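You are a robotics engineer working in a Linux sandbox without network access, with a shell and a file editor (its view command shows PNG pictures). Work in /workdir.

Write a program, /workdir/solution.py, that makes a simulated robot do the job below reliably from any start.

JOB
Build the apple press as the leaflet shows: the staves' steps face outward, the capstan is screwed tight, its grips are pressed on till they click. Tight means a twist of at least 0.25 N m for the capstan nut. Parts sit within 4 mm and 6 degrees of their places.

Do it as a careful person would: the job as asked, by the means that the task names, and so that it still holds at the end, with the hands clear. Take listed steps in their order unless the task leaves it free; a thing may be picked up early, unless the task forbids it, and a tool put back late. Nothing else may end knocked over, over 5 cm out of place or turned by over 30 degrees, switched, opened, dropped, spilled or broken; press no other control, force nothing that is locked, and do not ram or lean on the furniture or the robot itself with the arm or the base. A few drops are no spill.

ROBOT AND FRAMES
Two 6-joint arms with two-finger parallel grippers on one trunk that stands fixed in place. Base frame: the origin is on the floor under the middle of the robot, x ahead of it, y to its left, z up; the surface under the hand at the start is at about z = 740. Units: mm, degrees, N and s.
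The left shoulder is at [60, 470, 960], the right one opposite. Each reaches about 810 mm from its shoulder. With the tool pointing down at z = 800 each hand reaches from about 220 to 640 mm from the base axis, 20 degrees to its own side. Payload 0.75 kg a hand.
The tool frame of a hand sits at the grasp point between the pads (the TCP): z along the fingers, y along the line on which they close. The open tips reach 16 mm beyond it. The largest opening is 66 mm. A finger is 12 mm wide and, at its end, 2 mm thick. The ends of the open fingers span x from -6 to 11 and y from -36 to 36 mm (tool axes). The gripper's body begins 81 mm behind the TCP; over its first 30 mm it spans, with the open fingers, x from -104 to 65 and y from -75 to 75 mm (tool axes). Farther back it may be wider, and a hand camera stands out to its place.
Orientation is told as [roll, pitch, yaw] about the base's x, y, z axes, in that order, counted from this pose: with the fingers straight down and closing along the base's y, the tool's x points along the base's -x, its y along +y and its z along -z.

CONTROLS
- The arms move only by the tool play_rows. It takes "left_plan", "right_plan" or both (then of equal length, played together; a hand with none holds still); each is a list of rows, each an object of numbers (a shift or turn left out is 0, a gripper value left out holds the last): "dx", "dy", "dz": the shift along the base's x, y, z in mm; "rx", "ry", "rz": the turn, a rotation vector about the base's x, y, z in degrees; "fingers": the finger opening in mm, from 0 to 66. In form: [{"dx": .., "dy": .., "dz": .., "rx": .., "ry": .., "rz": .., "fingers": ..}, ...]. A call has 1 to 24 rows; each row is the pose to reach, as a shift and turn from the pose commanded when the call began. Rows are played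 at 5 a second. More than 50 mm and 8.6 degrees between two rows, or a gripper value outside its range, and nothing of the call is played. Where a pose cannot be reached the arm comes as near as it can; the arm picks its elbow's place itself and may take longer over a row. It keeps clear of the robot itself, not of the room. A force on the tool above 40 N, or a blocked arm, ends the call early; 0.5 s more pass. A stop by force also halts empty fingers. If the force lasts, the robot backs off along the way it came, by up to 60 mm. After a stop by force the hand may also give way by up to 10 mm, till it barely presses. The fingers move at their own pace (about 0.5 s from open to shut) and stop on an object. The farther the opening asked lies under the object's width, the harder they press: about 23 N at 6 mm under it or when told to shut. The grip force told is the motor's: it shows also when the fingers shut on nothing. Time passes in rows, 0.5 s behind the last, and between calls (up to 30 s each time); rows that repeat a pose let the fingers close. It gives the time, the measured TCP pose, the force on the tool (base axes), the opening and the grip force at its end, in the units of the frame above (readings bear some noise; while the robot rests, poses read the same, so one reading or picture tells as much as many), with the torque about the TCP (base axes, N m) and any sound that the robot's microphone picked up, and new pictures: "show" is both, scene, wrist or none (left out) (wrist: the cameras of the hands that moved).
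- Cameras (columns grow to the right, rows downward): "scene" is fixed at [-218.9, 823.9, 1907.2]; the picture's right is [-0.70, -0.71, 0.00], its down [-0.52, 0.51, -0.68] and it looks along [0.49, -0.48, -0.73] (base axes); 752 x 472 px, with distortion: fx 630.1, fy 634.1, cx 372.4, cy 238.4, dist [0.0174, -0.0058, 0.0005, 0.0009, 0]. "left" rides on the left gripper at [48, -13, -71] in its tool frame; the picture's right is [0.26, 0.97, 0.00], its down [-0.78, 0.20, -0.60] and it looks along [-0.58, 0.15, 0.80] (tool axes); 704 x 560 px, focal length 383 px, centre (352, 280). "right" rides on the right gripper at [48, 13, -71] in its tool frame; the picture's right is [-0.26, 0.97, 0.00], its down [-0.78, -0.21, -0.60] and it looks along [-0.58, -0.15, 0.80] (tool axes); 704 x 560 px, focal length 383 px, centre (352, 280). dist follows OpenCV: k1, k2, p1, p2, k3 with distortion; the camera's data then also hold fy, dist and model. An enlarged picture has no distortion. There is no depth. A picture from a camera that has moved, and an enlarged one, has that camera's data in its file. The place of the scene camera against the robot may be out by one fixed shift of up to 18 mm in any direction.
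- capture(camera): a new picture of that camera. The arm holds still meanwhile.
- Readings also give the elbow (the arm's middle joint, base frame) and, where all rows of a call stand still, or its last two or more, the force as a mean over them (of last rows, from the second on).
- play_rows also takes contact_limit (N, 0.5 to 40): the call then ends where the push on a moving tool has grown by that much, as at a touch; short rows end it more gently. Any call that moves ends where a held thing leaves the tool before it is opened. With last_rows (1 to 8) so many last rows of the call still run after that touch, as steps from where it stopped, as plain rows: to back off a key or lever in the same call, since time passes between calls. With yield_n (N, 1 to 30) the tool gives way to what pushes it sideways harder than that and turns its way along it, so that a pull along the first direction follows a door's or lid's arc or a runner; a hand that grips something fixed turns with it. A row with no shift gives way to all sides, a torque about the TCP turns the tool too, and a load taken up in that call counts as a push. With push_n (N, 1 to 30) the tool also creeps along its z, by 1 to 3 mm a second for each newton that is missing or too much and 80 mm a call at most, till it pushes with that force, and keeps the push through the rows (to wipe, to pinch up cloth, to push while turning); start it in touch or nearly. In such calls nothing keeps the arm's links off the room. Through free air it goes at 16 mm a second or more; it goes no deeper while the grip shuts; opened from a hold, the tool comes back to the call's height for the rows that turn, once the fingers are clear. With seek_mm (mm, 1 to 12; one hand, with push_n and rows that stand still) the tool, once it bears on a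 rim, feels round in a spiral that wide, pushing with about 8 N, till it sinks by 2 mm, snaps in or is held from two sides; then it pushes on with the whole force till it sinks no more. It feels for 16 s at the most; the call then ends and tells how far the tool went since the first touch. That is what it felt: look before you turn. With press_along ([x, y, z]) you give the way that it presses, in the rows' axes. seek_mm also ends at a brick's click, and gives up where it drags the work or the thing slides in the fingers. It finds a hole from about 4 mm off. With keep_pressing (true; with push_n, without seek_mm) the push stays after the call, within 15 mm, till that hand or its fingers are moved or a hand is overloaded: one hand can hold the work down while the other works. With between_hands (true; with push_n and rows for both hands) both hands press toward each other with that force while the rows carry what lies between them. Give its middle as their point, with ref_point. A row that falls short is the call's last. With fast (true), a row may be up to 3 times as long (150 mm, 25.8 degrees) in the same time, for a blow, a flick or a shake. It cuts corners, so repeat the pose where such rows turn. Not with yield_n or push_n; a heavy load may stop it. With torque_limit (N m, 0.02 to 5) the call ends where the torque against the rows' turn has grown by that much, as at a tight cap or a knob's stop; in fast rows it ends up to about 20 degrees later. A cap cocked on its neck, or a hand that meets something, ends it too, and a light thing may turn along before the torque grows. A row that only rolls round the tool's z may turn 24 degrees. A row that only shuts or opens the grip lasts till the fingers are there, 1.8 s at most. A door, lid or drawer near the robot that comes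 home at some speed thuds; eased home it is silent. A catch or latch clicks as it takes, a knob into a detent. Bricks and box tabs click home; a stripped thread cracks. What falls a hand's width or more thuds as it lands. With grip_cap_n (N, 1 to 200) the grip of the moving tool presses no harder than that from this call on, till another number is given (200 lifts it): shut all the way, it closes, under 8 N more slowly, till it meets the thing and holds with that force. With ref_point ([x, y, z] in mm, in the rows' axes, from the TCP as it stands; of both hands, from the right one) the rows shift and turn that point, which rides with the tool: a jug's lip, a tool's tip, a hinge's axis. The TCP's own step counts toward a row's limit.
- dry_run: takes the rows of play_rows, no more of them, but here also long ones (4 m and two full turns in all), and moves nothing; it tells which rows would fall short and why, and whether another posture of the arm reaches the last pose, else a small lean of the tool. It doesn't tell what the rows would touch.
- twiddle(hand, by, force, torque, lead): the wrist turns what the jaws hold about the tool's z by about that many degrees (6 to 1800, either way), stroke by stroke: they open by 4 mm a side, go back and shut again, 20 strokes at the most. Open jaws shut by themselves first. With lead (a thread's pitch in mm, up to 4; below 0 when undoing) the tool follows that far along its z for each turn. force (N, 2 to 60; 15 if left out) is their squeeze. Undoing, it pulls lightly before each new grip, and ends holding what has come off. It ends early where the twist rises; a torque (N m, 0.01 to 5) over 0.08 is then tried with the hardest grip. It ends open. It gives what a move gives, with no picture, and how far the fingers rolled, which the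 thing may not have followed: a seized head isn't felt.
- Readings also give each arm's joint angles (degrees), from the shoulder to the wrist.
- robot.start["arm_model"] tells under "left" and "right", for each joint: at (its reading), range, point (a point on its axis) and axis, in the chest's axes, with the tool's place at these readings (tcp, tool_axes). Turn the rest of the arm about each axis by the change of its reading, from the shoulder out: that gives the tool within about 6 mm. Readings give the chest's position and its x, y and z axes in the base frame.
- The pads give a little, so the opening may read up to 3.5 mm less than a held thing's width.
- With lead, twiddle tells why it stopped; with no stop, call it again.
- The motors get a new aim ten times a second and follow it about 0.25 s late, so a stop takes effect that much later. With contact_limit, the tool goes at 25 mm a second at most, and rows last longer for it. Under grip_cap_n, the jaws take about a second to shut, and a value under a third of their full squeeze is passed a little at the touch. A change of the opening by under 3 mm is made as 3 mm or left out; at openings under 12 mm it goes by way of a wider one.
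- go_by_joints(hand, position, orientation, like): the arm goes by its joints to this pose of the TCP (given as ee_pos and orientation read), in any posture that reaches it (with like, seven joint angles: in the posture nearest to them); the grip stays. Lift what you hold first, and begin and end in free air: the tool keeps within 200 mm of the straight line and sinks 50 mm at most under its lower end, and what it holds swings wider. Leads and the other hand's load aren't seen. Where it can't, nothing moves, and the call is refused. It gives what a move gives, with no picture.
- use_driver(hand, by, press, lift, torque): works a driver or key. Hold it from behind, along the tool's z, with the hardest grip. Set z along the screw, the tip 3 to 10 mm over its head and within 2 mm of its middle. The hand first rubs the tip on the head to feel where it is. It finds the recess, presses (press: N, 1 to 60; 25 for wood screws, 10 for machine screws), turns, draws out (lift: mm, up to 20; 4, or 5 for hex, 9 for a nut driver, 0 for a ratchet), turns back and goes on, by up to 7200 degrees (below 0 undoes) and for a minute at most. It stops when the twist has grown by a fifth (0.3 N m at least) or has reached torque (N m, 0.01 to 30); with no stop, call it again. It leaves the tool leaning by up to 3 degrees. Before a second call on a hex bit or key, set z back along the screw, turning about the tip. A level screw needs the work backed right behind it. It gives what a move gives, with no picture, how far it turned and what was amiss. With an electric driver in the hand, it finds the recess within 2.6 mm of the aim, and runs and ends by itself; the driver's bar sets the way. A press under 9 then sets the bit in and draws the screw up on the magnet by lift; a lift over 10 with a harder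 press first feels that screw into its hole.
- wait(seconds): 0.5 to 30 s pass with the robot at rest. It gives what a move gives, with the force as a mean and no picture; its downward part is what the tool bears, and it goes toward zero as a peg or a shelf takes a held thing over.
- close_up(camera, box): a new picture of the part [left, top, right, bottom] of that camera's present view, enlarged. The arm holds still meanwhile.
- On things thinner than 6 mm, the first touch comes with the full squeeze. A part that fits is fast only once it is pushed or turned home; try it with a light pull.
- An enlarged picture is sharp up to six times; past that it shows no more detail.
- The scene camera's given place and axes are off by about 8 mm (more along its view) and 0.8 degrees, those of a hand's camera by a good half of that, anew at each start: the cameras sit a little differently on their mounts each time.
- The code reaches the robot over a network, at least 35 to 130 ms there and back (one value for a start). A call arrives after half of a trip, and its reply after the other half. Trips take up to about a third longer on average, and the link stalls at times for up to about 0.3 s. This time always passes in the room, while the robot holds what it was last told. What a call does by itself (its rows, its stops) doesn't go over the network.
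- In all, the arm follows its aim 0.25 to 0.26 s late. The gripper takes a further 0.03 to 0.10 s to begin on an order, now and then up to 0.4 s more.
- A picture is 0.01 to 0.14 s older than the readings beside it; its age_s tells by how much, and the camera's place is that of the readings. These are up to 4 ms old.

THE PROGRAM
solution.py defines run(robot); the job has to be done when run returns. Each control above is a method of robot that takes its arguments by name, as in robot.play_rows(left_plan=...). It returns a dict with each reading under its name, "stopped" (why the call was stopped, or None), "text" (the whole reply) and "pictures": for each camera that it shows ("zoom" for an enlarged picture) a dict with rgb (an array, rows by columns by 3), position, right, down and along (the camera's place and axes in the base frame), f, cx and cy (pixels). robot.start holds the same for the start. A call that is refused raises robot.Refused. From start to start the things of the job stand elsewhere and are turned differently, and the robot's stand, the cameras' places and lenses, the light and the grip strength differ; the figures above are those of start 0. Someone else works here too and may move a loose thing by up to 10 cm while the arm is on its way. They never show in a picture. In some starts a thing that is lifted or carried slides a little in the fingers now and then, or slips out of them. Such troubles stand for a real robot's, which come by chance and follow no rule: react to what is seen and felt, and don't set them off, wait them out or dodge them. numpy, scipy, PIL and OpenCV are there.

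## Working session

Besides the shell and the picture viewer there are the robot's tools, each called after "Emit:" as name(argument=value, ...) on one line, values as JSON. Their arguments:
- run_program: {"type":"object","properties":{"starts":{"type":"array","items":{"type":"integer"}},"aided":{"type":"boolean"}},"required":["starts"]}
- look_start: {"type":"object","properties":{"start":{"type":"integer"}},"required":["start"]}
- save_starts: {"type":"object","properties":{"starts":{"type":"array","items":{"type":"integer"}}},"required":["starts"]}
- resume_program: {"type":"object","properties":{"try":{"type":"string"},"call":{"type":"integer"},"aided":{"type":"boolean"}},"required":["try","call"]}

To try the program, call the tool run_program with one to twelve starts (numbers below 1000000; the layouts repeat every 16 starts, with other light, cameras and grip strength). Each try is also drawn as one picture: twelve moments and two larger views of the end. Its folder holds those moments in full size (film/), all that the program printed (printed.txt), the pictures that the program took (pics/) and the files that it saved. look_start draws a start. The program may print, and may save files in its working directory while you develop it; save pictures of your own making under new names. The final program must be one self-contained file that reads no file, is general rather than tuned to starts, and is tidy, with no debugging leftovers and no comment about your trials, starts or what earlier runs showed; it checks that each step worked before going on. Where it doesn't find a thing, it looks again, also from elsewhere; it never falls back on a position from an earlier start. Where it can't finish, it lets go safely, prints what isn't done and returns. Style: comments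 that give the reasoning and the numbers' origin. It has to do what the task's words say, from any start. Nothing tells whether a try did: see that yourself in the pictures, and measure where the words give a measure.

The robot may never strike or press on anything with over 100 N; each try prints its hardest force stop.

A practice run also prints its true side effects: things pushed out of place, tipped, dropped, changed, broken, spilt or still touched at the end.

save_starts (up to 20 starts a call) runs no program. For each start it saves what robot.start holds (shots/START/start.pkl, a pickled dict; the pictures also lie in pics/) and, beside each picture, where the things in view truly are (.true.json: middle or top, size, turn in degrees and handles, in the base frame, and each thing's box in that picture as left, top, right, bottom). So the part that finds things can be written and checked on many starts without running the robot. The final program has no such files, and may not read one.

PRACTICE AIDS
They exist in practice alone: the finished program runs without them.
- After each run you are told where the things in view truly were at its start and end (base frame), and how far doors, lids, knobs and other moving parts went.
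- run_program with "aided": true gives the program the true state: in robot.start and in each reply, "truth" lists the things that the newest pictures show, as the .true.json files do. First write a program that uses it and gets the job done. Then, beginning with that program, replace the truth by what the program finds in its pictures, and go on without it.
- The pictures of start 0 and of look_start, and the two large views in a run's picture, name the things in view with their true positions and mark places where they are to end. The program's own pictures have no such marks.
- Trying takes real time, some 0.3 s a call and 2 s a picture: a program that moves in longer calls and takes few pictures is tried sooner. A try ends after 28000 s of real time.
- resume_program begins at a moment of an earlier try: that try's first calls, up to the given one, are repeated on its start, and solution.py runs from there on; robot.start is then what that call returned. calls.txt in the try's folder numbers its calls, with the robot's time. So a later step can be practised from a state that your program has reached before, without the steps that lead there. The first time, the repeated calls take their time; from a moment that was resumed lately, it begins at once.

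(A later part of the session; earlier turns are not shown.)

```bash
cd /workdir; wc -l src/* dev/*.py; ls runs | tail -20; free -m
```

```text
   113 src/10_math.py
   113 src/20_mesh.py
    87 src/30_models.py
   113 src/35_kinds.py
   271 src/40_vision.py
    76 src/45_search.py
   157 src/47_hunt.py
   133 src/50_kin.py
   227 src/55_arm.py
   162 src/60_space.py
   361 src/70_cell.py
   170 src/75_planning.py
   296 src/80_handling.py
   217 src/90_job.py
     9 dev/b1.py
    52 dev/b2.py
    56 dev/b3.py
     9 dev/b4.py
    37 dev/b5.py
    22 dev/body.py
     6 dev/build.py
    27 dev/c1.py
    18 dev/c2.py
    13 dev/c3.py
    39 dev/col0.py
    15 dev/d0.py
    13 dev/d1.py
    57 dev/e0.py
     7 dev/ed.py
    16 dev/f1.py
    23 dev/f2.py
    62 dev/hook.py
    15 dev/j0.py
     2 dev/j1.py
    69 dev/k0.py
    20 dev/layouts.py
    59 dev/lib.py
    25 dev/m1.py
    18 dev/m10.py
    26 dev/m11.py
    26 dev/m12.py
     7 dev/m13.py
    29 dev/m2.py
    14 dev/m3.py
    12 dev/m4.py
     8 dev/m5.py
    26 dev/m6.py
    33 dev/m7.py
    26 dev/m8.py
    25 dev/m9.py
    55 dev/meas.py
    13 dev/meas2.py
    27 dev/meas3.py
    19 dev/meas4.py
    10 dev/meas5.py
    14 dev/meas6.py
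    14 dev/mont.py
    36 dev/ms.py
    12 dev/ms_grip.py
    10 dev/ms_nut.py
    16 dev/ms_nut2.py
    20 dev/ms_nut3.py
    14 dev/n0.py
    23 dev/n1.py
    16 dev/o0.py
    13 dev/o1.py
    15 dev/p0.py
     6 dev/p1.py
    31 dev/p2.py
     8 dev/q0.py
    24 dev/q1.py
    10 dev/q2.py
    10 dev/q3.py
     1 dev/r.py
    13 dev/r0.py
     6 dev/s0.py
    14 dev/t1.py
     9 dev/t2.py
    59 dev/trace.py
    12 dev/v0.py
    28 dev/v1.py
    11 dev/v2.py
    21 dev/world.py
    34 dev/x0.py
  4041 total
036_start16
036_start17
036_start18
036_start19
036_start20
036_start21
036_start22
036_start23
037_start24
037_start25
037_start26
037_start27
037_start28
037_start29
037_start30
037_start31
037_start32
037_start33
037_start34
037_start35
               total        used        free      shared  buff/cache   available
Mem:            3984         252        3823          13          64        3731
Swap:              0           0           0
```

```bash
cd /workdir; cat src/10_math* src/30_models* src/35_kinds*
```

```text
"""Builds the apple press with two soft arms.

The arms' readings are some degrees off, so each arm first calibrates itself on the
bolted-down press base. Parts are then found by colour and measured by fitting edge
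models to pictures: on the table, again in the fingers, and once more in their place.
The base lies beyond the reach of an upright hand, so every grasp is planned, leaning
as far as reach demands and checked against a height map of the table.

Lengths are mm. Angles are radians unless written with DEG. Poses are 4x4 matrices.
"""
import copy
import re
from collections import Counter, deque
from contextlib import suppress
from functools import cached_property, lru_cache, partial
from itertools import product

import cv2
import numpy as np
from scipy.optimize import least_squares
from scipy.sparse.csgraph import dijkstra
from scipy.spatial import KDTree
from scipy.spatial.transform import Rotation

DEG = np.pi / 180
HANDS = ("left", "right")
UP = np.array([0.0, 0.0, 1.0])
RANDOM = np.random.default_rng(0)


class Trouble(Exception):
    """A step didn't work; the message says what was seen or felt."""


# ---------------------------------------------------------------- poses

def pose(rotation=np.eye(3), position=(0, 0, 0)):
    """Poses from rotations and positions; like most helpers here it takes stacks too."""
    rotation, position = np.asarray(rotation), np.asarray(position)
    result = np.zeros(np.broadcast_shapes(rotation.shape[:-2], position.shape[:-1]) + (4, 4))
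    result[..., :3, :3], result[..., :3, 3], result[..., 3, 3] = rotation, position, 1
    return result


def turn(axis, angle):
    """The pose that turns about the x (0), y (1) or z (2) axis."""
    i, j = (axis + 1) % 3, (axis + 2) % 3
    result = np.zeros(np.shape(angle) + (4, 4))
    result[..., axis, axis] = result[..., 3, 3] = 1
    result[..., i, i] = result[..., j, j] = np.cos(angle)
    result[..., j, i] = np.sin(angle)
    result[..., i, j] = -np.sin(angle)
    return result


def shift(x=0.0, y=0.0, z=0.0):
    return pose(position=np.stack(np.broadcast_arrays(x, y, z), -1))


def inverse(frame):
    back = np.swapaxes(frame[..., :3, :3], -1, -2)
    return pose(back, -(back @ frame[..., :3, 3:])[..., 0])


def place(frame, points):
    """Points (n, 3) given in a frame, as seen from outside it."""
    return points @ np.swapaxes(frame[..., :3, :3], -1, -2) + frame[..., None, :3, 3]


def nudge(step):
    """The pose for a shift and a rotation vector."""
    step = np.asarray(step, float)
    return pose(Rotation.from_rotvec(step[..., 3:]).as_matrix(), step[..., :3])


def step_of(frame):
    """The shift and rotation vector of a pose: the reverse of nudge."""
    return np.concatenate([frame[..., :3, 3], Rotation.from_matrix(frame[..., :3, :3]).as_rotvec()], -1)


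def norm(vectors):
    return np.linalg.norm(vectors, axis=-1)


def unit(vectors):
    return vectors / (norm(vectors)[..., None] + 1e-12)


def dot(a, b):
    return (a * b).sum(-1)


def angle_between(a, b):
    return np.arccos(np.clip(dot(unit(a), unit(b)), -1, 1))


def wrap(angle, period=2 * np.pi):
    return (angle + period / 2) % period - period / 2


def yaw_of(frame):
    return np.arctan2(frame[..., 1, 0], frame[..., 0, 0])


def spread(*sizes):
    """A covariance from standard deviations: three shifts in mm, three turns in degrees."""
    return np.diag((np.array(sizes, float) * [1, 1, 1, DEG, DEG, DEG]) ** 2)


def respread(covariance, frame):
    """A pose's covariance in its own axes, from one given in the axes that it stands in."""
    axes = np.kron(np.eye(2), frame[:3, :3].T)
    return axes @ covariance @ axes.T


# ---------------------------------------------------------------- the things of the job
# Sizes were measured by laying these shapes over enlarged pictures. Each part's origin
# is the middle of its underside as it sits in the finished press.

BOWL_FLOOR = 52.0  # above the table
SPINDLE_TOP = 119.0  # this and the next above the bowl's floor
SLOT_TOP = 18.0
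SLOT_RADIUS = 65.9
STAVE_STEP, STAVE_TOP = 89.0, 105.0
BAR_TOP, PIN_TOP, PIN_RADIUS = 18.3, 34.0, 60.1  # on the capstan nut
GRIP_TOP = 40.2
RACK_TOP = 19.0


def disc(radius, height, bevel=0.8, bore=7.6):
    """Profile of a ring with bevelled outer edges."""
    return [(bore, 0), (radius - bevel, 0), (radius, bevel), (radius, height - bevel),
            (radius - bevel, height), (bore, height), (bore, 0)]


def base_shape():
    """The press base, from the floor of its bowl: a rim, two eight-sided walls with the slots between, the spindle."""
    def in_corner(points):
        bearing = wrap(np.arctan2(points[:, 1], points[:, 0]), 45 * DEG)
        return (abs(np.sin(bearing)) * norm(points[:, :2]) > 17) & (abs(norm(points[:, :2]) - 69) < 9)

    bowl = lathe([(0, -10), (98.6, -10), (98.6, 15), (97.6, 16), (91.6, 16), (91.6, 0), (0, 0)], 64, 12)
    outer = lathe([(77, 0), (77, SLOT_TOP), (73.6, SLOT_TOP), (71.8, 16), (71.8, 0)], 8, 7)
    inner = lathe([(60, 0), (60, 16), (58.4, SLOT_TOP), (55.8, SLOT_TOP), (55.8, 0)], 8, 7)
    spindle = lathe([(6.9, 0), (6.9, SPINDLE_TOP - 5), (5, SPINDLE_TOP), (0, SPINDLE_TOP)], 32, 7)
    foot = box(60, 122, -12, 12, -BOWL_FLOOR, -40) + box(60, 97, -9, 9, -40, -10)
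    spout = box(-136, -95, -7, 7, -37, -2)
    return ((bowl + outer + inner).without_edges(lambda points: in_corner(points) | (points[:, 2] < 14))
            + spindle + (foot.around(3) + spout).without_edges())


def rack_shape():
    """A plate with four grooves along y, and two tabs that bolt it down."""
    groove = box(6.6, 13.5, -73, 73, 6, RACK_TOP).around(2)
    plate = box(-85, 85, -75, 75, 0, 6) + box(-13, 13, -101, 101, 0, 5).without_edges()
    return sum((groove.moved(shift(x)) for x in (-69, -23, 23, 69)), plate)


def stave_shape():
    """A stave; its step faces along x."""
    return stack([(-5.5, outside, -20, 20, height) for outside, height in
                  ((5.5, 0), (5.5, STAVE_STEP), (1.5, STAVE_STEP), (1.5, 101), (-1.5, STAVE_TOP))], 3.0)


def nut_shape():
    """The capstan nut; its bar lies along x."""
    pin = lathe([(4, BAR_TOP), (4, PIN_TOP - 0.8), (3.2, PIN_TOP), (0, PIN_TOP)], 24, 2.0).moved(shift(PIN_RADIUS))
    bar = box(10, 72.6, -8.1, 8.1, 10, BAR_TOP - 0.2).without_edges(lambda points: points[:, 0] < 16)
    return lathe(disc(14.8, 22, 0.5, 7.4)) + (bar + pin).around(2)


def grip_shape():
    """A grip with its hole down and its tapered, closed end up."""
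    return lathe([(0, 17), (4.2, 17), (4.2, 1.3), (5.5, 0), (11.3, 0), (12, 0.7), (11.9, 16.5), (12.8, 33),
                  (12, 35), (7, GRIP_TOP), (0, GRIP_TOP)], 32, 2.0)


def finger_shape():
    """The finger on the tool's +y side with the jaws shut, in tool axes."""
    return stack([(-19, 19, 8, 24, -81), (-20, 20, 7, 24, -66), (-25, 27, 5.5, 25, -59), (-24.5, 29.5, 4.5, 25, -50),
                  (-20, 19.5, 4, 21.5, -36), (-5, 7.5, 0, 2.3, 16)])


def palm_shape(hand):
    """The rest of a hand: the jaws' rail, the motor and wrist, the camera, and the box on its back."""
    lens = box(-9, 9, -9, 9, -19, -1).moved(camera_mount(hand))
    back = box(-23, 23, -22, 22, -13, 13).moved(shift(-81, 0, -118) @ turn(1, 25 * DEG))
    return (box(-20, 20, -75, 75, -102, -79) + box(-28, 28, -28, 28, -215, -102) + lens + back
            + box(-60, -28, -20, 20, -140, -118) + box(20, 52, -18, 18, -100, -84))


def camera_mount(hand):
    """The camera's stated place: 50 mm off the tool's axis, 14.8 degrees round it, tipped in by 36.6."""
    return (turn(2, (-14.8 if hand == "left" else 14.8) * DEG) @ shift(50, 0, -71)
            @ turn(1, -36.6 * DEG) @ turn(2, 90 * DEG))


BASE, RACK = base_shape(), rack_shape()
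RACK_PLACES = np.array([shift(x, y, 6) for x in (-69, -23, 23, 69) for y in (-40, 40)])
FINGERS = (finger_shape(), finger_shape().mirrored())


# ---------------------------------------------------------------- kinds of parts

TOOL_DOWN = np.diag([-1.0, 1, -1, 1])
ROUND = 24  # a round part counts as having this many like sides
LEANS = np.arange(-70, 71, 10) * DEG
UPRIGHT = np.eye(4)
MAP_STEP = 3.0
TIP = np.array([1.25, 0, 16])  # between the fingers' ends, in tool axes
PAD = TIP - [0, 0, 4]


class Kind:
    """A kind of part: how it looks, how it may lie and where it may then be pinched.

    Each way of lying, the usual one first, is the part's pose on a table and a list of
    pinches. A pinch is (x, y, z) of the point between the pads, the bearing in degrees of
    the line on which they close, counted from y, and the part's width there.
    """

    def __init__(self, name, shape, paint, sides, mass, *ways):
        self.name, self.shape, self.paint, self.sides, self.mass, self.ways = name, shape, paint, sides, mass, ways
        self.rests = np.array([rest for rest, _ in ways])
        self.likes = turn(2, np.arange(sides) * 2 * np.pi / sides)
        self.points, self.normals = shape.surface(5.0)
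        self.skin = KDTree(shape.surface(1.5)[0])
        # The half turns about its middle that leave it in much the same space, but not looking the same.
        about_x = shift(*shape.middle) @ turn(0, np.pi) @ shift(*-shape.middle)
        self.reversible = self.skin.query(place(about_x, self.points))[0].max() < 1.5
        self.flips = np.array([UPRIGHT] + [turn(axis, np.pi) for axis in range(0 if self.reversible else 3 if sides == 1 else 1)])

    def plain(self, frame):
        """Of the poses in which the part looks just the same, the one that is most like its ways of lying."""
        if self.reversible and frame[2, 2] < 0:
            frame = frame @ shift(*self.shape.middle) @ turn(0, np.pi) @ shift(*-self.shape.middle)
        if self.sides == ROUND:
            return frame @ turn(2, np.arctan2(-frame[2, 1], -frame[2, 0]))
        return frame @ self.likes[(self.rests[:, 2, :3] @ (frame[2, :3] @ self.likes[:, :3, :3]).T).max(0).argmax()]

    def astray(self, frame, places):
        """How far the part lies at its worst from each of some places; a round part's spin doesn't count."""
        marks = self.points if self.sides < ROUND else self.shape.middle + np.outer([-1, 1], UP) * self.shape.radius
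        return norm(place(frame, marks) - place(places, marks)).max(-1)

    def is_level(self, frame):
        return angle_between(self.rests[:, 2, :3], frame[2, :3]).min() < 3 * DEG

    @cached_property
    def grasps(self):
        """Tool poses in the part's frame, each pinch leaning by steps about its line; the widths; and a cost for the unusual ones.

        A leaning finger bites with its lower corner, so that it reaches about 5 mm under the pinch at any lean.
        """
        corner = shift(3 * np.clip(LEANS / (20 * DEG), -1, 1))
        frames, widths, costs = zip(*[
            (inverse(rest) @ shift(x, y, z) @ turn(2, bearing * DEG) @ TOOL_DOWN @ turn(1, LEANS) @ corner @ shift(*-PAD),
             width, 0.6 * (way > 0))
            for way, (rest, pinches) in enumerate(self.ways) for x, y, z, bearing, width in pinches])
        return np.concatenate(frames), np.repeat(widths, len(LEANS)), np.repeat(costs, len(LEANS))

    @cached_property
    def footprints(self):
        """Per way of lying, the height of its upper side and its pattern from above at each yaw."""
        result = []
        for rest in self.rests:
            upper = place(rest, self.points[self.normals @ rest[2, :3] > 0.5])
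            period = 2 * np.pi / self.sides if rest[2, 2] > 0.9 else 2 * np.pi
            yaws = np.arange(0, period, 8 / self.shape.radius if period > 0.3 else 1)
            result.append((np.median(upper[:, 2]), [(frame, self.pattern(frame)) for frame in turn(2, yaws) @ rest]))
        return result

    def pattern(self, frame):
        """A filter that gives the mean over the part, less half the mean over a band around it."""
        half = int(self.shape.radius / MAP_STEP) + 5
        fine = np.zeros((4 * (2 * half + 1),) * 2, np.uint8)
        for face in place(frame, self.shape.faces)[..., 1::-1]:
            cv2.fillConvexPoly(fine, np.round(4 * (face / MAP_STEP + half) + 1.5).astype(np.int32), 1)
        distance = cv2.distanceTransform(1 - fine, cv2.DIST_L2, 3) * MAP_STEP / 4
        inside, band = distance == 0, (distance > 4) & (distance < 11)
        return 16 * cv2.resize(inside / inside.sum() - 0.5 * band / band.sum(), None, fx=0.25, fy=0.25,
                               interpolation=cv2.INTER_AREA)


def lying(height, middle, tip=90):
    """A part tipped over about y, with a point of its axis at a height above the origin."""
    return shift(z=height) @ turn(1, tip * DEG) @ shift(z=-middle)


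STRAINER = Kind("strainer plate", lathe([(7.6, 0), (53, 0), (53, 2), (14.2, 2)] + disc(14.2, 14, 0.4)[3:]),
                "steel", ROUND, 0.05, (UPRIGHT, [(0, 0, 9.5, 0, 28.4)]))
BOARD = Kind("pressing board", lathe(disc(53, 16)[:5] + [(20, 16)] + disc(20, 28)[3:]),
             "pale wood", ROUND, 0.1, (UPRIGHT, [(0, 0, 23.5, 0, 40)]))
SPACER = Kind("spacer block", lathe(disc(26, 26)), "dark wood", ROUND, 0.04,
              (UPRIGHT, [(0, 0, 14, 0, 52)]), (lying(26, 13), [(0, 0, 24, 0, 52)]))
COLLAR = Kind("thrust collar", lathe(disc(19, 9)), "brass", ROUND, 0.04, (UPRIGHT, [(0, 0, 7.3, 0, 38)]))
STAVE = Kind("stave", stave_shape(), "dark wood", 1, 0.03,
             (UPRIGHT, [(x, y, z, bearing, width) for x, z, width in ((-2, 96.5, 7), (0, 80, 11))
                        for y in (-11, 0, 11) for bearing in (90, 270)]
              + [(x, 0, z, bearing, 40) for x, z in ((-2, 96), (0, 80)) for bearing in (0, 180)]),
             *[(lying(height, 52) @ turn(2, roll * DEG), [(x, 0, z, bearing, width) for x in along for bearing in (0, 180)])
               for height, along, z, width, rolls in ((5.5, (-34, 0, 24, 40), 7.3, 40, (0, 180)), (20, (-34, 0, 26), 30, 11, (90, 270)))
               for roll in rolls])
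HOOP = Kind("basket hoop", lathe([(69.3, 0), (72.5, 0), (72.5, 16), (69.3, 16), (68.3, 15), (68.3, 1), (69.3, 0)], 8),
            "iron", 8, 0.08, (UPRIGHT, [(70.4, y, 12, bearing, 4.2) for y in (-14, 0, 14) for bearing in (90, 270)]))
NUT = Kind("capstan nut", nut_shape(), "red", 2, 0.08,
           (UPRIGHT, [(0, 0, 14, bearing, 29.6) for bearing in (-25, -12, 0, 12, 25)]
            + [(PIN_RADIUS, 0, 26, bearing, 8) for bearing in range(0, 360, 30)]),
           (lying(14.8, 11) @ turn(2, 90 * DEG), [(16, y, 14.8, 0, 8) for y in (-PIN_RADIUS, PIN_RADIUS)]))
GRIP = Kind("capstan grip", grip_shape(), "black", ROUND, 0.015,
            (lying(12.4, 20, 88), [(5, 0, 12, 0, 25), (0, 0, 13, 90, 40)]), (UPRIGHT, [(0, 0, 26, 0, 25)]))
FULL_RACK = Kind("stave rack", sum((STAVE.shape.moved(frame) for frame in RACK_PLACES), RACK), "any wood", 1, 0, (UPRIGHT, []))
PAINT_OF = {BASE: "red", **{kind.shape: kind.paint for kind in (STRAINER, HOOP, COLLAR, NUT, GRIP)}}  # all else is wooden
```

```bash
cd /workdir; cat src/40_vision* src/47_hunt*
```

```text
# ---------------------------------------------------------------- pictures

# Each paint's colour less the table's, which takes out the light and the camera's cast, and
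# how widely it scatters: red over green, blue over green, brightness.
PAINTS = {"table": ((0, 0, -0.2), (0.06, 0.06, 0.45)),
          "steel": ((0.27, -0.25, 0.35), (0.07, 0.08, 0.4)),
          "iron": ((0.22, -0.15, -0.2), (0.055, 0.07, 0.4)),
          "black": ((0.33, -0.27, -1.35), (0.11, 0.11, 0.42)),
          "pale wood": ((0.51, -0.62, 0.05), (0.09, 0.11, 0.4)),
          "dark wood": ((0.61, -0.6, -0.55), (0.12, 0.15, 0.5)),
          "any wood": ((0.56, -0.66, -0.5), (0.14, 0.17, 0.8)),
          "brass": ((0.52, -1.15, -0.1), (0.15, 0.24, 0.7)),
          "red": ((1.25, -0.38, -0.6), (0.24, 0.14, 0.6))}


class Image:
    """The colours of a picture, at half its size."""

    def __init__(self, rgb):
        self.rgb = rgb
        # Red over green, blue over green and brightness, all as logarithms; shade leaves the first two alone.
        red, green, blue = cv2.split(np.log(cv2.pyrDown(rgb.astype(np.float32)) + 6))
        self.colour = cv2.merge([red - green, blue - green, (red + green + blue) / 3])
        # The table is the one blue thing in view.
        colours = self.colour[::2, ::2].reshape(-1, 3)
        colours = colours[colours[:, 2] >= min(3.9, colours[:, 2].max())]
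        blueness = colours[:, 1] - colours[:, 0]
        self.table_colour = np.median(colours[blueness > np.quantile(blueness, 0.95) - 0.15], 0)

    def colours(self, pixels):
        return sample(self.colour, pixels / 2)

    def suits(self, paint, pixels):
        """How well the colour at these pixels suits a paint, from 0 to 1."""
        mean, scatter = PAINTS[paint]
        return np.clip(2.8 - norm((self.colours(pixels) - self.table_colour - mean) / scatter), 0, 1)

    def painted(self, paint, pixels):
        """The same, but anything other than the table's colour counts half for a part, since a glint hides any paint."""
        table = self.suits("table", pixels)
        return table if paint == "table" else np.maximum(self.suits(paint, pixels), 0.5 - 0.5 * table)


class Edges:
    """The edges in an image."""

    DIRECTIONS = 12

    def __init__(self, image):
        # The root of the colour, in which grain is as strong in light as in shade.
        self.tone = np.sqrt(cv2.GaussianBlur(image.rgb.astype(np.float32), (0, 0), 0.8) + 15) / 5
        slopes = [cv2.Sobel(self.tone, -1, *order, scale=1 / 8) for order in ((1, 0), (0, 1))]
        steepest = np.argmax(slopes[0] ** 2 + slopes[1] ** 2, 2)[..., None]
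        across, down = (np.take_along_axis(slope, steepest, 2)[..., 0] for slope in slopes)
        # The least slope that stands out of the grain.
        self.faint = max(0.008, 4 * float(np.quantile(np.hypot(across, down)[::4, ::4], 0.3)))
        whole = ((slope * 2e4).clip(-3e4, 3e4).astype(np.int16) for slope in (across, down))
        self.found = cv2.Canny(*whole, 2e4 * self.faint, 3.5e4 * self.faint, L2gradient=True) > 0
        self.headings = np.arctan2(down[self.found], across[self.found])

    def distances(self, period, wanted=True):
        """Quarter pixels to the nearest wanted edge, per direction in which it brightens; with a period of half a turn, either way."""
        maps = []
        for heading in np.arange(0, period - 0.01, 2 * np.pi / self.DIRECTIONS):
            empty = np.ones(self.found.shape, bool)
            empty[self.found] = abs(wrap(self.headings - heading, period)) > 24 * DEG
            empty = (empty | np.logical_not(wanted)).astype(np.uint8)
            maps.append((cv2.distanceTransform(empty, cv2.DIST_L2, 3).clip(0, 63) * 4).astype(np.uint8))
        return np.array(maps)

    @cached_property
    def directed(self):
        return self.distances(2 * np.pi)


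edges_of = lru_cache(5)(Edges)  # they take much memory, so only the latest are kept


class Picture:
    """A camera's picture, with the camera's pose and what else stood in its view."""

    def __init__(self, data, frame, occluders=()):
        self.image, self.focal = Image(data["rgb"]), data["f"]
        # The given centre counts from the picture's corner, array indices from a pixel's middle.
        self.centre = np.array([data["cx"], data["cy"]]) - 0.5
        self.size = np.array(data["rgb"].shape[1::-1])
        self.frame, self.occluders = frame, list(occluders)

    @property
    def eye(self):
        return self.frame[:3, 3]

    def covered(self, things):
        """The same picture, with more things known to stand in it."""
        picture = copy.copy(self)
        picture.occluders = self.occluders + list(things)
        if "clear" in vars(self):
            picture.clear = self.clear & self.outside(things)
        return picture

    @cached_property
    def clear(self):
        return self.outside(self.occluders)

    def outside(self, things):
        """A mask of the pixels that lie well clear of these things."""
        mask = np.ones(self.size[::-1], np.uint8)
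        for shape, frame in things:
            local = place(inverse(self.frame) @ frame, shape.faces)
            facing = (dot(face_normals(local), local[:, 0]) < 0) & (local[..., 2].min(1) > 1)
            for face in self.pixels(local[facing]).clip(-2e4, 2e4).round().astype(np.int32):
                cv2.fillConvexPoly(mask, face, 0)
        return cv2.erode(mask, np.ones((7, 7), np.uint8), borderValue=0)

    def pixels(self, local):
        return self.centre + self.focal * local[..., :2] / np.maximum(local[..., 2:], 1)

    def project(self, points):
        return self.pixels(place(inverse(self.frame), points))

    def holds(self, pixels, margin=2):
        return ((pixels >= margin) & (pixels <= self.size - 1 - margin)).all(-1)

    def sees(self, points):
        seen = self.holds(self.project(points))
        for shape, frame in self.occluders:
            back = inverse(frame)
            seen[seen] = ~shape.hides(place(back, self.frame[None, :3, 3])[0], place(back, points[seen]))
        return seen


def sample(image, pixels):
    """An image's values at a two-dimensional array of pixels."""
    pixels = pixels.astype(np.float32)
    return cv2.remap(image, pixels[..., 0], pixels[..., 1], cv2.INTER_LINEAR, borderMode=cv2.BORDER_REPLICATE)


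# ---------------------------------------------------------------- fitting a shape to pictures

class Outline:
    """The edge samples of a shape that a picture should show when the shape is at a pose."""

    def __init__(self, picture, shape, frame, lit_from_above=False):
        self.picture = picture
        eye = place(inverse(frame), picture.frame[None, :3, 3])[0]
        points, tangents, left, right = shape.edges.transpose(1, 0, 2)
        toward = unit(eye - points)
        left_seen, right_seen = dot(left, toward) > 0, dot(right, toward) > 0
        convex = dot(np.cross(left, right), tangents) > 0
        contour = (left_seen != right_seen) & convex
        crease = left_seen & right_seen & convex & (dot(left, right) < 0.85)
        # Between faces of one paint the one that looks up more is the brighter, and an
        # upward face is brighter than the hollow behind it.
        lift = np.where(left_seen, left[:, 2], 0.3) - np.where(right_seen, right[:, 2], 0.3)
        sign = np.sign(lift) * (abs(lift) > 0.25) * lit_from_above
        if lit_from_above:
            crease &= abs(lift) > 0.6
        keep = (contour | crease) & (abs(dot(tangents, toward)) < 0.97)
        keep[keep] = picture.sees(place(frame, points[keep]))
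        keep[keep] = ~shape.hides(eye, points[keep], 0.2)
        self.points, self.tangents, self.sign = points[keep], tangents[keep], sign[keep]
        self.contour = contour[keep]

    def project(self, frames, chosen=slice(None)):
        """Camera coordinates, pixels and the pixel direction to each edge's left."""
        to_camera = inverse(self.picture.frame) @ frames
        local = place(to_camera, self.points[chosen])
        heading = self.tangents[chosen] @ np.swapaxes(to_camera[..., :3, :3], -1, -2)
        along = unit(heading[..., :2] * local[..., 2:] - local[..., :2] * heading[..., 2:])
        return local, self.picture.pixels(local), along[..., ::-1] * [1, -1]

    def rough_scores(self, frames, slack):
        """For many poses, the number of samples with a like edge within slack mm."""
        picture, stride = self.picture, len(self.points) // 140 + 1
        chosen = slice(RANDOM.integers(stride), None, stride)
        local, pixels, normals = self.project(frames, chosen)
        sign, count, maps = self.sign[chosen], Edges.DIRECTIONS, edges_of(picture.image).directed
        heading = np.arctan2(normals[..., 1], normals[..., 0]) + np.pi * (sign < 0)
        layer = np.round(heading * count / (2 * np.pi)).astype(int)
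        column, row = np.moveaxis(np.round(pixels.clip(0, picture.size - 1)).astype(int), -1, 0)
        distance = np.minimum(maps[layer % count, row, column], maps[(layer + count // 2 * (sign == 0)) % count, row, column])
        near = np.maximum(1 - distance / 4 / np.clip(slack * picture.focal / local[..., 2], 1.5, 60), 0)
        return stride * np.where(picture.holds(pixels, 0), near, 0.3).sum(-1)

    def match(self, frame, slack):
        """Per sample: the gap in mm to the best edge within slack mm, its weight, and how a pose step closes it."""
        picture, edges = self.picture, edges_of(self.picture.image)
        local, pixels, normals = self.project(frame)
        scale = picture.focal / local[:, 2]
        reach = np.clip(slack * scale, 1.8, 30)
        offsets = np.arange(-np.ceil(reach.max()) - 1.5, np.ceil(reach.max()) + 1.6, 0.5)
        line = pixels[:, None] + normals[:, None] * offsets[:, None]
        beside = normals[:, None, ::-1] * [1.3, -1.3]
        profile = sum(sample(edges.tone, line + k * beside) for k in (-1, 0, 1)) / 3
        change = profile[:, 2:] - profile[:, :-2]
        slope = np.where(self.sign[:, None] == 0, abs(change).max(2), (change * self.sign[:, None, None]).max(2))
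        before, slope, after, offsets = slope[:, :-2], slope[:, 1:-1], slope[:, 2:], offsets[2:-2]
        strength = np.maximum(slope - edges.faint, 0)
        strength = strength / (strength + 2 * edges.faint) * ((slope >= before) & (slope > after))
        best = np.argmax(strength * np.maximum(1 - (offsets / (1.2 * reach[:, None])) ** 2, 0), 1)
        rows = np.arange(len(best))
        # In the tone a strong edge lies toward its dark side, so it is placed by the light itself.
        light = profile[rows[:, None], best[:, None] + np.arange(5), abs(change[rows, best + 1]).argmax(1)[:, None]] ** 3
        (a, b, c), weight = abs(light[:, 2:] - light[:, :-2]).T, strength[rows, best]
        gap = offsets[best] + np.clip(0.25 * (a - c) / np.minimum(a - 2 * b + c, -0.05 * b - 1e-9), -0.9, 0.9)
        pull = np.c_[normals, -dot(normals, local[:, :2]) / local[:, 2]] @ picture.frame[:3, :3].T @ frame[:3, :3]
        weight = weight * (abs(gap) < 1.2 * reach) * picture.holds(pixels)
        return gap / scale, weight, np.c_[pull, np.cross(self.points, pull)], 1 / scale


class Fit:
    """A fitted pose, its covariance, and how many of the samples in view found their edge."""

    def __init__(self, frame, covariance, found, count):
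        self.frame, self.covariance, self.found, self.count = frame, covariance, found, count
        self.share = found / max(count, 1)


def refine(shape, pictures, frame, guess, doubt, slacks=(1.5, 1.0, 0.6, 0.6), lit_from_above=False):
    """Gauss-Newton on the gaps between a shape's edges and the pictures', held to a guess by its doubt."""
    prior = np.linalg.inv(doubt)
    outlines = [Outline(picture, shape, frame, lit_from_above) for picture in pictures]
    outlines = [outline for outline in outlines if len(outline.points)]
    if not outlines:
        return Fit(guess, doubt, 0, 0)
    for slack in slacks:
        gap, weight, pull, pixel = (np.concatenate(item) for item in zip(*(o.match(frame, slack) for o in outlines)))
        # An edge is placed to half a pixel, a model's edge to some 0.15 mm.
        noise = np.hypot(0.5 * pixel, 0.15)
        away, step = step_of(inverse(guess) @ frame), np.zeros(6)
        for _ in range(4):
            trust = weight / (1 + ((gap - pull @ step) / np.maximum(noise, slack / 3)) ** 2) ** 2
            # Neighbouring samples share their errors, so each counts as a quarter.
            weighted = pull.T * (trust / noise ** 2 / 4)
            information = weighted @ pull + prior
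            step = np.linalg.solve(information, weighted @ gap - prior @ away)
        frame = frame @ nudge(step)
    found = (np.minimum(2 * weight, 1) * np.exp(-0.5 * ((gap - pull @ step) / (1.5 * noise)) ** 2)).sum()
    return Fit(frame, np.linalg.inv(information), found, len(gap))


def fit_shape(shape, pictures, guess, doubt, lit_from_above=False, tries=1200):
    """The pose that suits the pictures best, among those that the guess and its doubt allow.

    Poses drawn from the doubt are scored, and the best few bred with ever less spread and
    slack; those that still differ are refined.
    """
    root = np.linalg.cholesky(doubt)
    sway = np.sqrt(np.trace(doubt[:3, :3]) + np.trace(doubt[3:, 3:]) * shape.radius ** 2 / 3)
    best, width = np.zeros((1, 6)), 1.2
    while sway * width > 0.8:
        draws = np.r_[best, best[RANDOM.integers(len(best), size=tries)] + width * RANDOM.normal(size=(tries, 6))]
        outlines = [Outline(picture, shape, guess @ nudge(root @ best[0]), lit_from_above) for picture in pictures]
        frames = guess @ nudge(draws @ root.T)
        scores = sum(outline.rough_scores(frames, max(1.0, sway * width / 2.5)) for outline in outlines)
        scores = scores * (1 - 0.002 * dot(draws, draws))
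        best, width = distinct(draws[np.argsort(-scores)], width / 2, 24), width * 0.55
    fits = [refine(shape, pictures, guess @ nudge(root @ draw), guess, doubt, lit_from_above=lit_from_above)
            for draw in np.r_[distinct(best, 1.0 / sway, 4), np.zeros((1, 6))]]
    return max(fits, key=lambda fit: fit.found * np.sqrt(fit.share))


def distinct(ranked, apart, count):
    """The first few of ranked points that lie apart from each other."""
    chosen = []
    while len(ranked) and len(chosen) < count:
        chosen.append(ranked[0])
        ranked = ranked[norm(ranked - ranked[0]) > apart]
    return np.array(chosen)


# ---------------------------------------------------------------- finding a part that lies anyhow

def family(paint):
    return "any wood" if "wood" in paint else paint


def render(picture, things):
    """Per pixel: one over the depth of the nearest of these things, its number counted from 1, and its face's normal."""
    width, height = picture.size
    nearness, owner = np.zeros((height, width), np.float32), np.zeros((height, width), np.uint8)
    normals = np.zeros((height, width, 3), np.float32)
    across, down = ((np.arange(size) - centre) / picture.focal for size, centre in zip(picture.size, picture.centre))
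    for number, (shape, frame) in enumerate(things, 1):
        local = place(inverse(picture.frame) @ frame, shape.faces)
        local = local[(dot(face_normals(local), local[:, 0]) < -0.01) & (local[..., 2].min(1) > 5)]
        for face, normal, corners in zip(local, face_normals(local), picture.pixels(local)):
            (left, top), (right, bottom) = np.clip([corners.min(0), corners.max(0) + 2], 0, picture.size).astype(int)
            if left < right and top < bottom:
                mask, window = np.zeros((bottom - top, right - left), np.uint8), np.s_[top:bottom, left:right]
                cv2.fillConvexPoly(mask, np.round(16 * (corners - [left, top])).astype(np.int32), 1, shift=4)
                plane = (normal[0] * across[left:right] + normal[1] * down[top:bottom, None] + normal[2]) / (normal @ face[0])
                plane = mask * plane.clip(1 / face[:, 2].max(), 1 / face[:, 2].min())
                nearer = plane > nearness[window]
                nearness[window][nearer], owner[window][nearer], normals[window][nearer] = plane[nearer], number, normal
    return nearness, owner, normals


class Clues:
    """What a picture shows of a kind's paint, and of edges, that the known things don't explain."""

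    def __init__(self, picture, kind, things, table_top):
        self.picture, self.shape = picture, kind.shape
        self.nearness, owner, normals = render(picture, things)

        def span(values):
            return cv2.morphologyEx(values, cv2.MORPH_GRADIENT, np.ones((3, 3)))

        borders = (span(owner) > 0) | (span(normals).max(2) > 0.4) | (span(self.nearness) > 0.04 * self.nearness)
        self.unexplained = cv2.dilate(borders.astype(np.uint8), np.ones((3, 3))) == 0
        # The evidence is 1 for the part's paint where another is due, -1 for that other, and 0 where the two are alike.
        paints = np.array(["table"] + [family(PAINT_OF.get(shape, "any wood")) for shape, _ in things])
        pixels = np.indices(picture.size // 2).T * 2.0
        due = sum(picture.image.suits(paint, pixels) * (paints == paint)[owner[::2, ::2]] for paint in set(paints))
        evidence = picture.image.suits(family(kind.paint), pixels) - np.maximum(due, picture.image.suits("table", pixels))
        # The floor round the table has the colour of wood.
        counts = self.unexplained & ((owner > 0) | (render(picture, [table_top])[0] > 0))
        self.evidence = np.where(counts[::2, ::2], evidence, np.minimum(evidence, 0)).astype(np.float32)

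    @cached_property
    def distances(self):
        return edges_of(self.picture.image).distances(np.pi, self.unexplained)

    def look_up(self, local):
        """For points in the camera's frame: row, column, and whether they lie in plain view."""
        column, row = np.moveaxis(np.round(self.picture.pixels(local).clip(0, self.picture.size - 1)).astype(int), -1, 0)
        return row, column, (self.picture.clear[row, column] > 0) & (self.nearness[row, column] * (local[..., 2] - 3) < 1)

    def edge_scores(self, frames, slack):
        """For many poses, the share of the outline that has an edge within slack mm, less what chance gives."""
        edges = self.shape.edges[RANDOM.permutation(len(self.shape.edges))[:200]]
        points, tangents, left, right = edges[dot(np.cross(edges[:, 2], edges[:, 3]), edges[:, 1]) > 0].transpose(1, 0, 2)
        to_camera = inverse(self.picture.frame) @ frames
        left_seen, right_seen = (inverse(to_camera)[:, :3, 3] @ side.T > dot(side, points) for side in (left, right))
        which, k = np.nonzero((left_seen != right_seen) | left_seen & (dot(left, right) < 0.85))
        local, heading = place(to_camera, points)[which, k], (tangents @ to_camera[:, :3, :3].transpose(0, 2, 1))[which, k]
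        along = heading[:, :2] * local[:, 2:] - local[:, :2] * heading[:, 2:]
        layer = np.round(np.arctan2(-along[:, 0], along[:, 1]) * len(self.distances) / np.pi).astype(int) % len(self.distances)
        row, column, seen = self.look_up(local)
        near = np.maximum(1 - self.distances[layer, row, column] / 4 / np.clip(slack * self.picture.focal / local[:, 2], 2, 60), 0)
        return np.bincount(which, seen * (near - 0.2), len(frames)) * len(frames) / len(which)


def paint_evidence(clues, points):
    """Whether the part fills these points, from -1 to 1. One picture that sees past a point outweighs three that don't."""
    total, views = np.zeros((2,) + points.shape[:-1])
    for clue in clues:
        row, column, seen = clue.look_up(place(inverse(clue.picture.frame), points))
        evidence = clue.evidence[row // 2, column // 2] * seen
        total, views = total + np.minimum(evidence, 3 * evidence), views + seen
    return np.maximum(total / np.maximum(views, 2), -1)


def suspects(kind, clues, relief, low, high, count):
    """The places, likeliest first, at which a kind's paint lies unexplained on the table or on top of things."""
    grid = level_grid(low, high, 0.0, 4)
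    grid[..., 2] = relief.height(grid)
    best = np.max([paint_evidence(clues, grid + rise * UP) for rise in (2, 7, 14, 24)], 0).clip(0)
    best = cv2.GaussianBlur(best * (grid[..., 2] < relief.table + 200), (0, 0), kind.shape.radius / 8)
    found = []
    while len(found) < count and best.max() > 0.03:
        found.append(grid[np.unravel_index(best.argmax(), best.shape)] + 10 * UP)
        best[norm((grid - found[-1])[..., :2]) < kind.shape.radius + 25] = 0
    return found


def hunt(kind, clues, relief, spot, step=3.0):
    """Likely poses of a part near a spot, the best first.

    Random poses are bred to fill the space that has the part's paint in every picture, and
    then to lay their outlines on the pictures' edges. They are handled about the part's middle.
    """
    reach, middle = kind.shape.radius + 50, shift(*kind.shape.middle)
    floor = level_grid(spot - reach, spot + reach, relief.table, step)
    top = min(relief.height(floor).max(), relief.table + 180) + 1.5 * kind.shape.radius
    grid = floor[:, :, None] + np.arange(1, top - relief.table, step)[:, None] * UP
    volume = np.where(grid[..., 2] > relief.height(grid) - 3, paint_evidence(clues, grid), -1)
    volume = np.pad(volume, 1, constant_values=-0.7)
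    points = place(inverse(middle), kind.points - 1.0 * kind.normals)[RANDOM.permutation(len(kind.points))[:48]]
    extent = np.diag(points.std(0))

    def bulk(frames):
        cells = np.clip((place(frames, points) - grid[0, 0, 0]) / step + 1.5, 0, np.array(volume.shape) - 1).astype(int)
        return volume[cells[..., 0], cells[..., 1], cells[..., 2]].mean(1)

    def unlike(frames, scores, cell, count):
        """The best pose of each cell of a grid over place and attitude, in which a part and its flips fall together."""
        frames = frames[np.argsort(-scores)[:20 * count]]
        attitude = (frames[:, :3, :3] @ extent @ frames[:, :3, :3].transpose(0, 2, 1)).reshape(-1, 9)
        first = np.unique(np.round(np.c_[frames[:, :3, 3], attitude] / cell), axis=0, return_index=True)[1]
        return frames[np.sort(first)[:count]]

    def bred(frames, sway, count):
        steps = RANDOM.normal(size=(count, 6)) * sway * np.repeat([1, 1.5 / kind.shape.radius], 3) * RANDOM.uniform(0.3, 1, (count, 1))
        return np.r_[frames, frames[RANDOM.integers(len(frames), size=count)] @ nudge(steps)]

    # Half of the poses start from the usual ways of lying, half from any attitude.
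    count, chance = 30000, np.maximum(volume[1:-1, 1:-1, 1:-1].ravel() + 0.05, 1e-4) ** 2
    attitudes = np.r_[turn(2, RANDOM.uniform(0, 2 * np.pi, count)) @ pose(kind.rests[RANDOM.integers(len(kind.rests), size=count), :3, :3]),
                      pose(Rotation.from_quat(RANDOM.normal(size=(count, 4))).as_matrix())]
    frames = (pose(position=grid.reshape(-1, 3)[RANDOM.choice(len(chance), 2 * count, p=chance / chance.sum())])
              @ attitudes @ pose(position=-points[RANDOM.integers(len(points), size=2 * count)]))
    for sway in (9, 6):
        frames = bred(unlike(frames, bulk(frames), 12, 1500), sway, count)
    frames = unlike(frames, bulk(frames), 5, 6000)
    for slack in (7, 6, 5, 4, 3, 2.5, 2, 1.5):
        scores = sum(clue.edge_scores(frames @ inverse(middle), slack) for clue in clues) / len(clues) + 0.3 * bulk(frames)
        best = unlike(frames, scores, 1.5 * slack, 30 * int(slack))
        frames = bred(best, 0.7 * slack, 3000)
    return unlike(best, -np.arange(len(best)), 12, 3) @ inverse(middle)


def fit_any_way(kind, pictures, frame):
    """The best fit to several pictures near a pose or any of its flips that the part's shape tells apart."""
    middle = shift(*kind.shape.middle)
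    guesses = [kind.plain(frame @ middle @ flip @ inverse(middle)) for flip in kind.flips]
    doubt = spread(1.5, 1.5, 1.5, 3, 3, 0.1 if kind.sides == ROUND else 3)
    return max((fit_shape(kind.shape, pictures, guess, doubt, tries=400) for guess in guesses), key=lambda fit: fit.share)


def plausibility(kind, clues, relief, fit):
    """A fit's share of edges found, less what speaks against it: wrong paint, cutting into things, or floating."""
    points = place(fit.frame, kind.points - 1.0 * kind.normals)
    above = points[:, 2] - relief.height(points)
    return (fit.share * min(fit.count / 100, 1) + 0.3 * min(paint_evidence(clues, points).mean(), 0.2)
            - 2 * np.mean(above < -5) - 0.03 * max(relief.clearance(points).min() - 5, 0))
```

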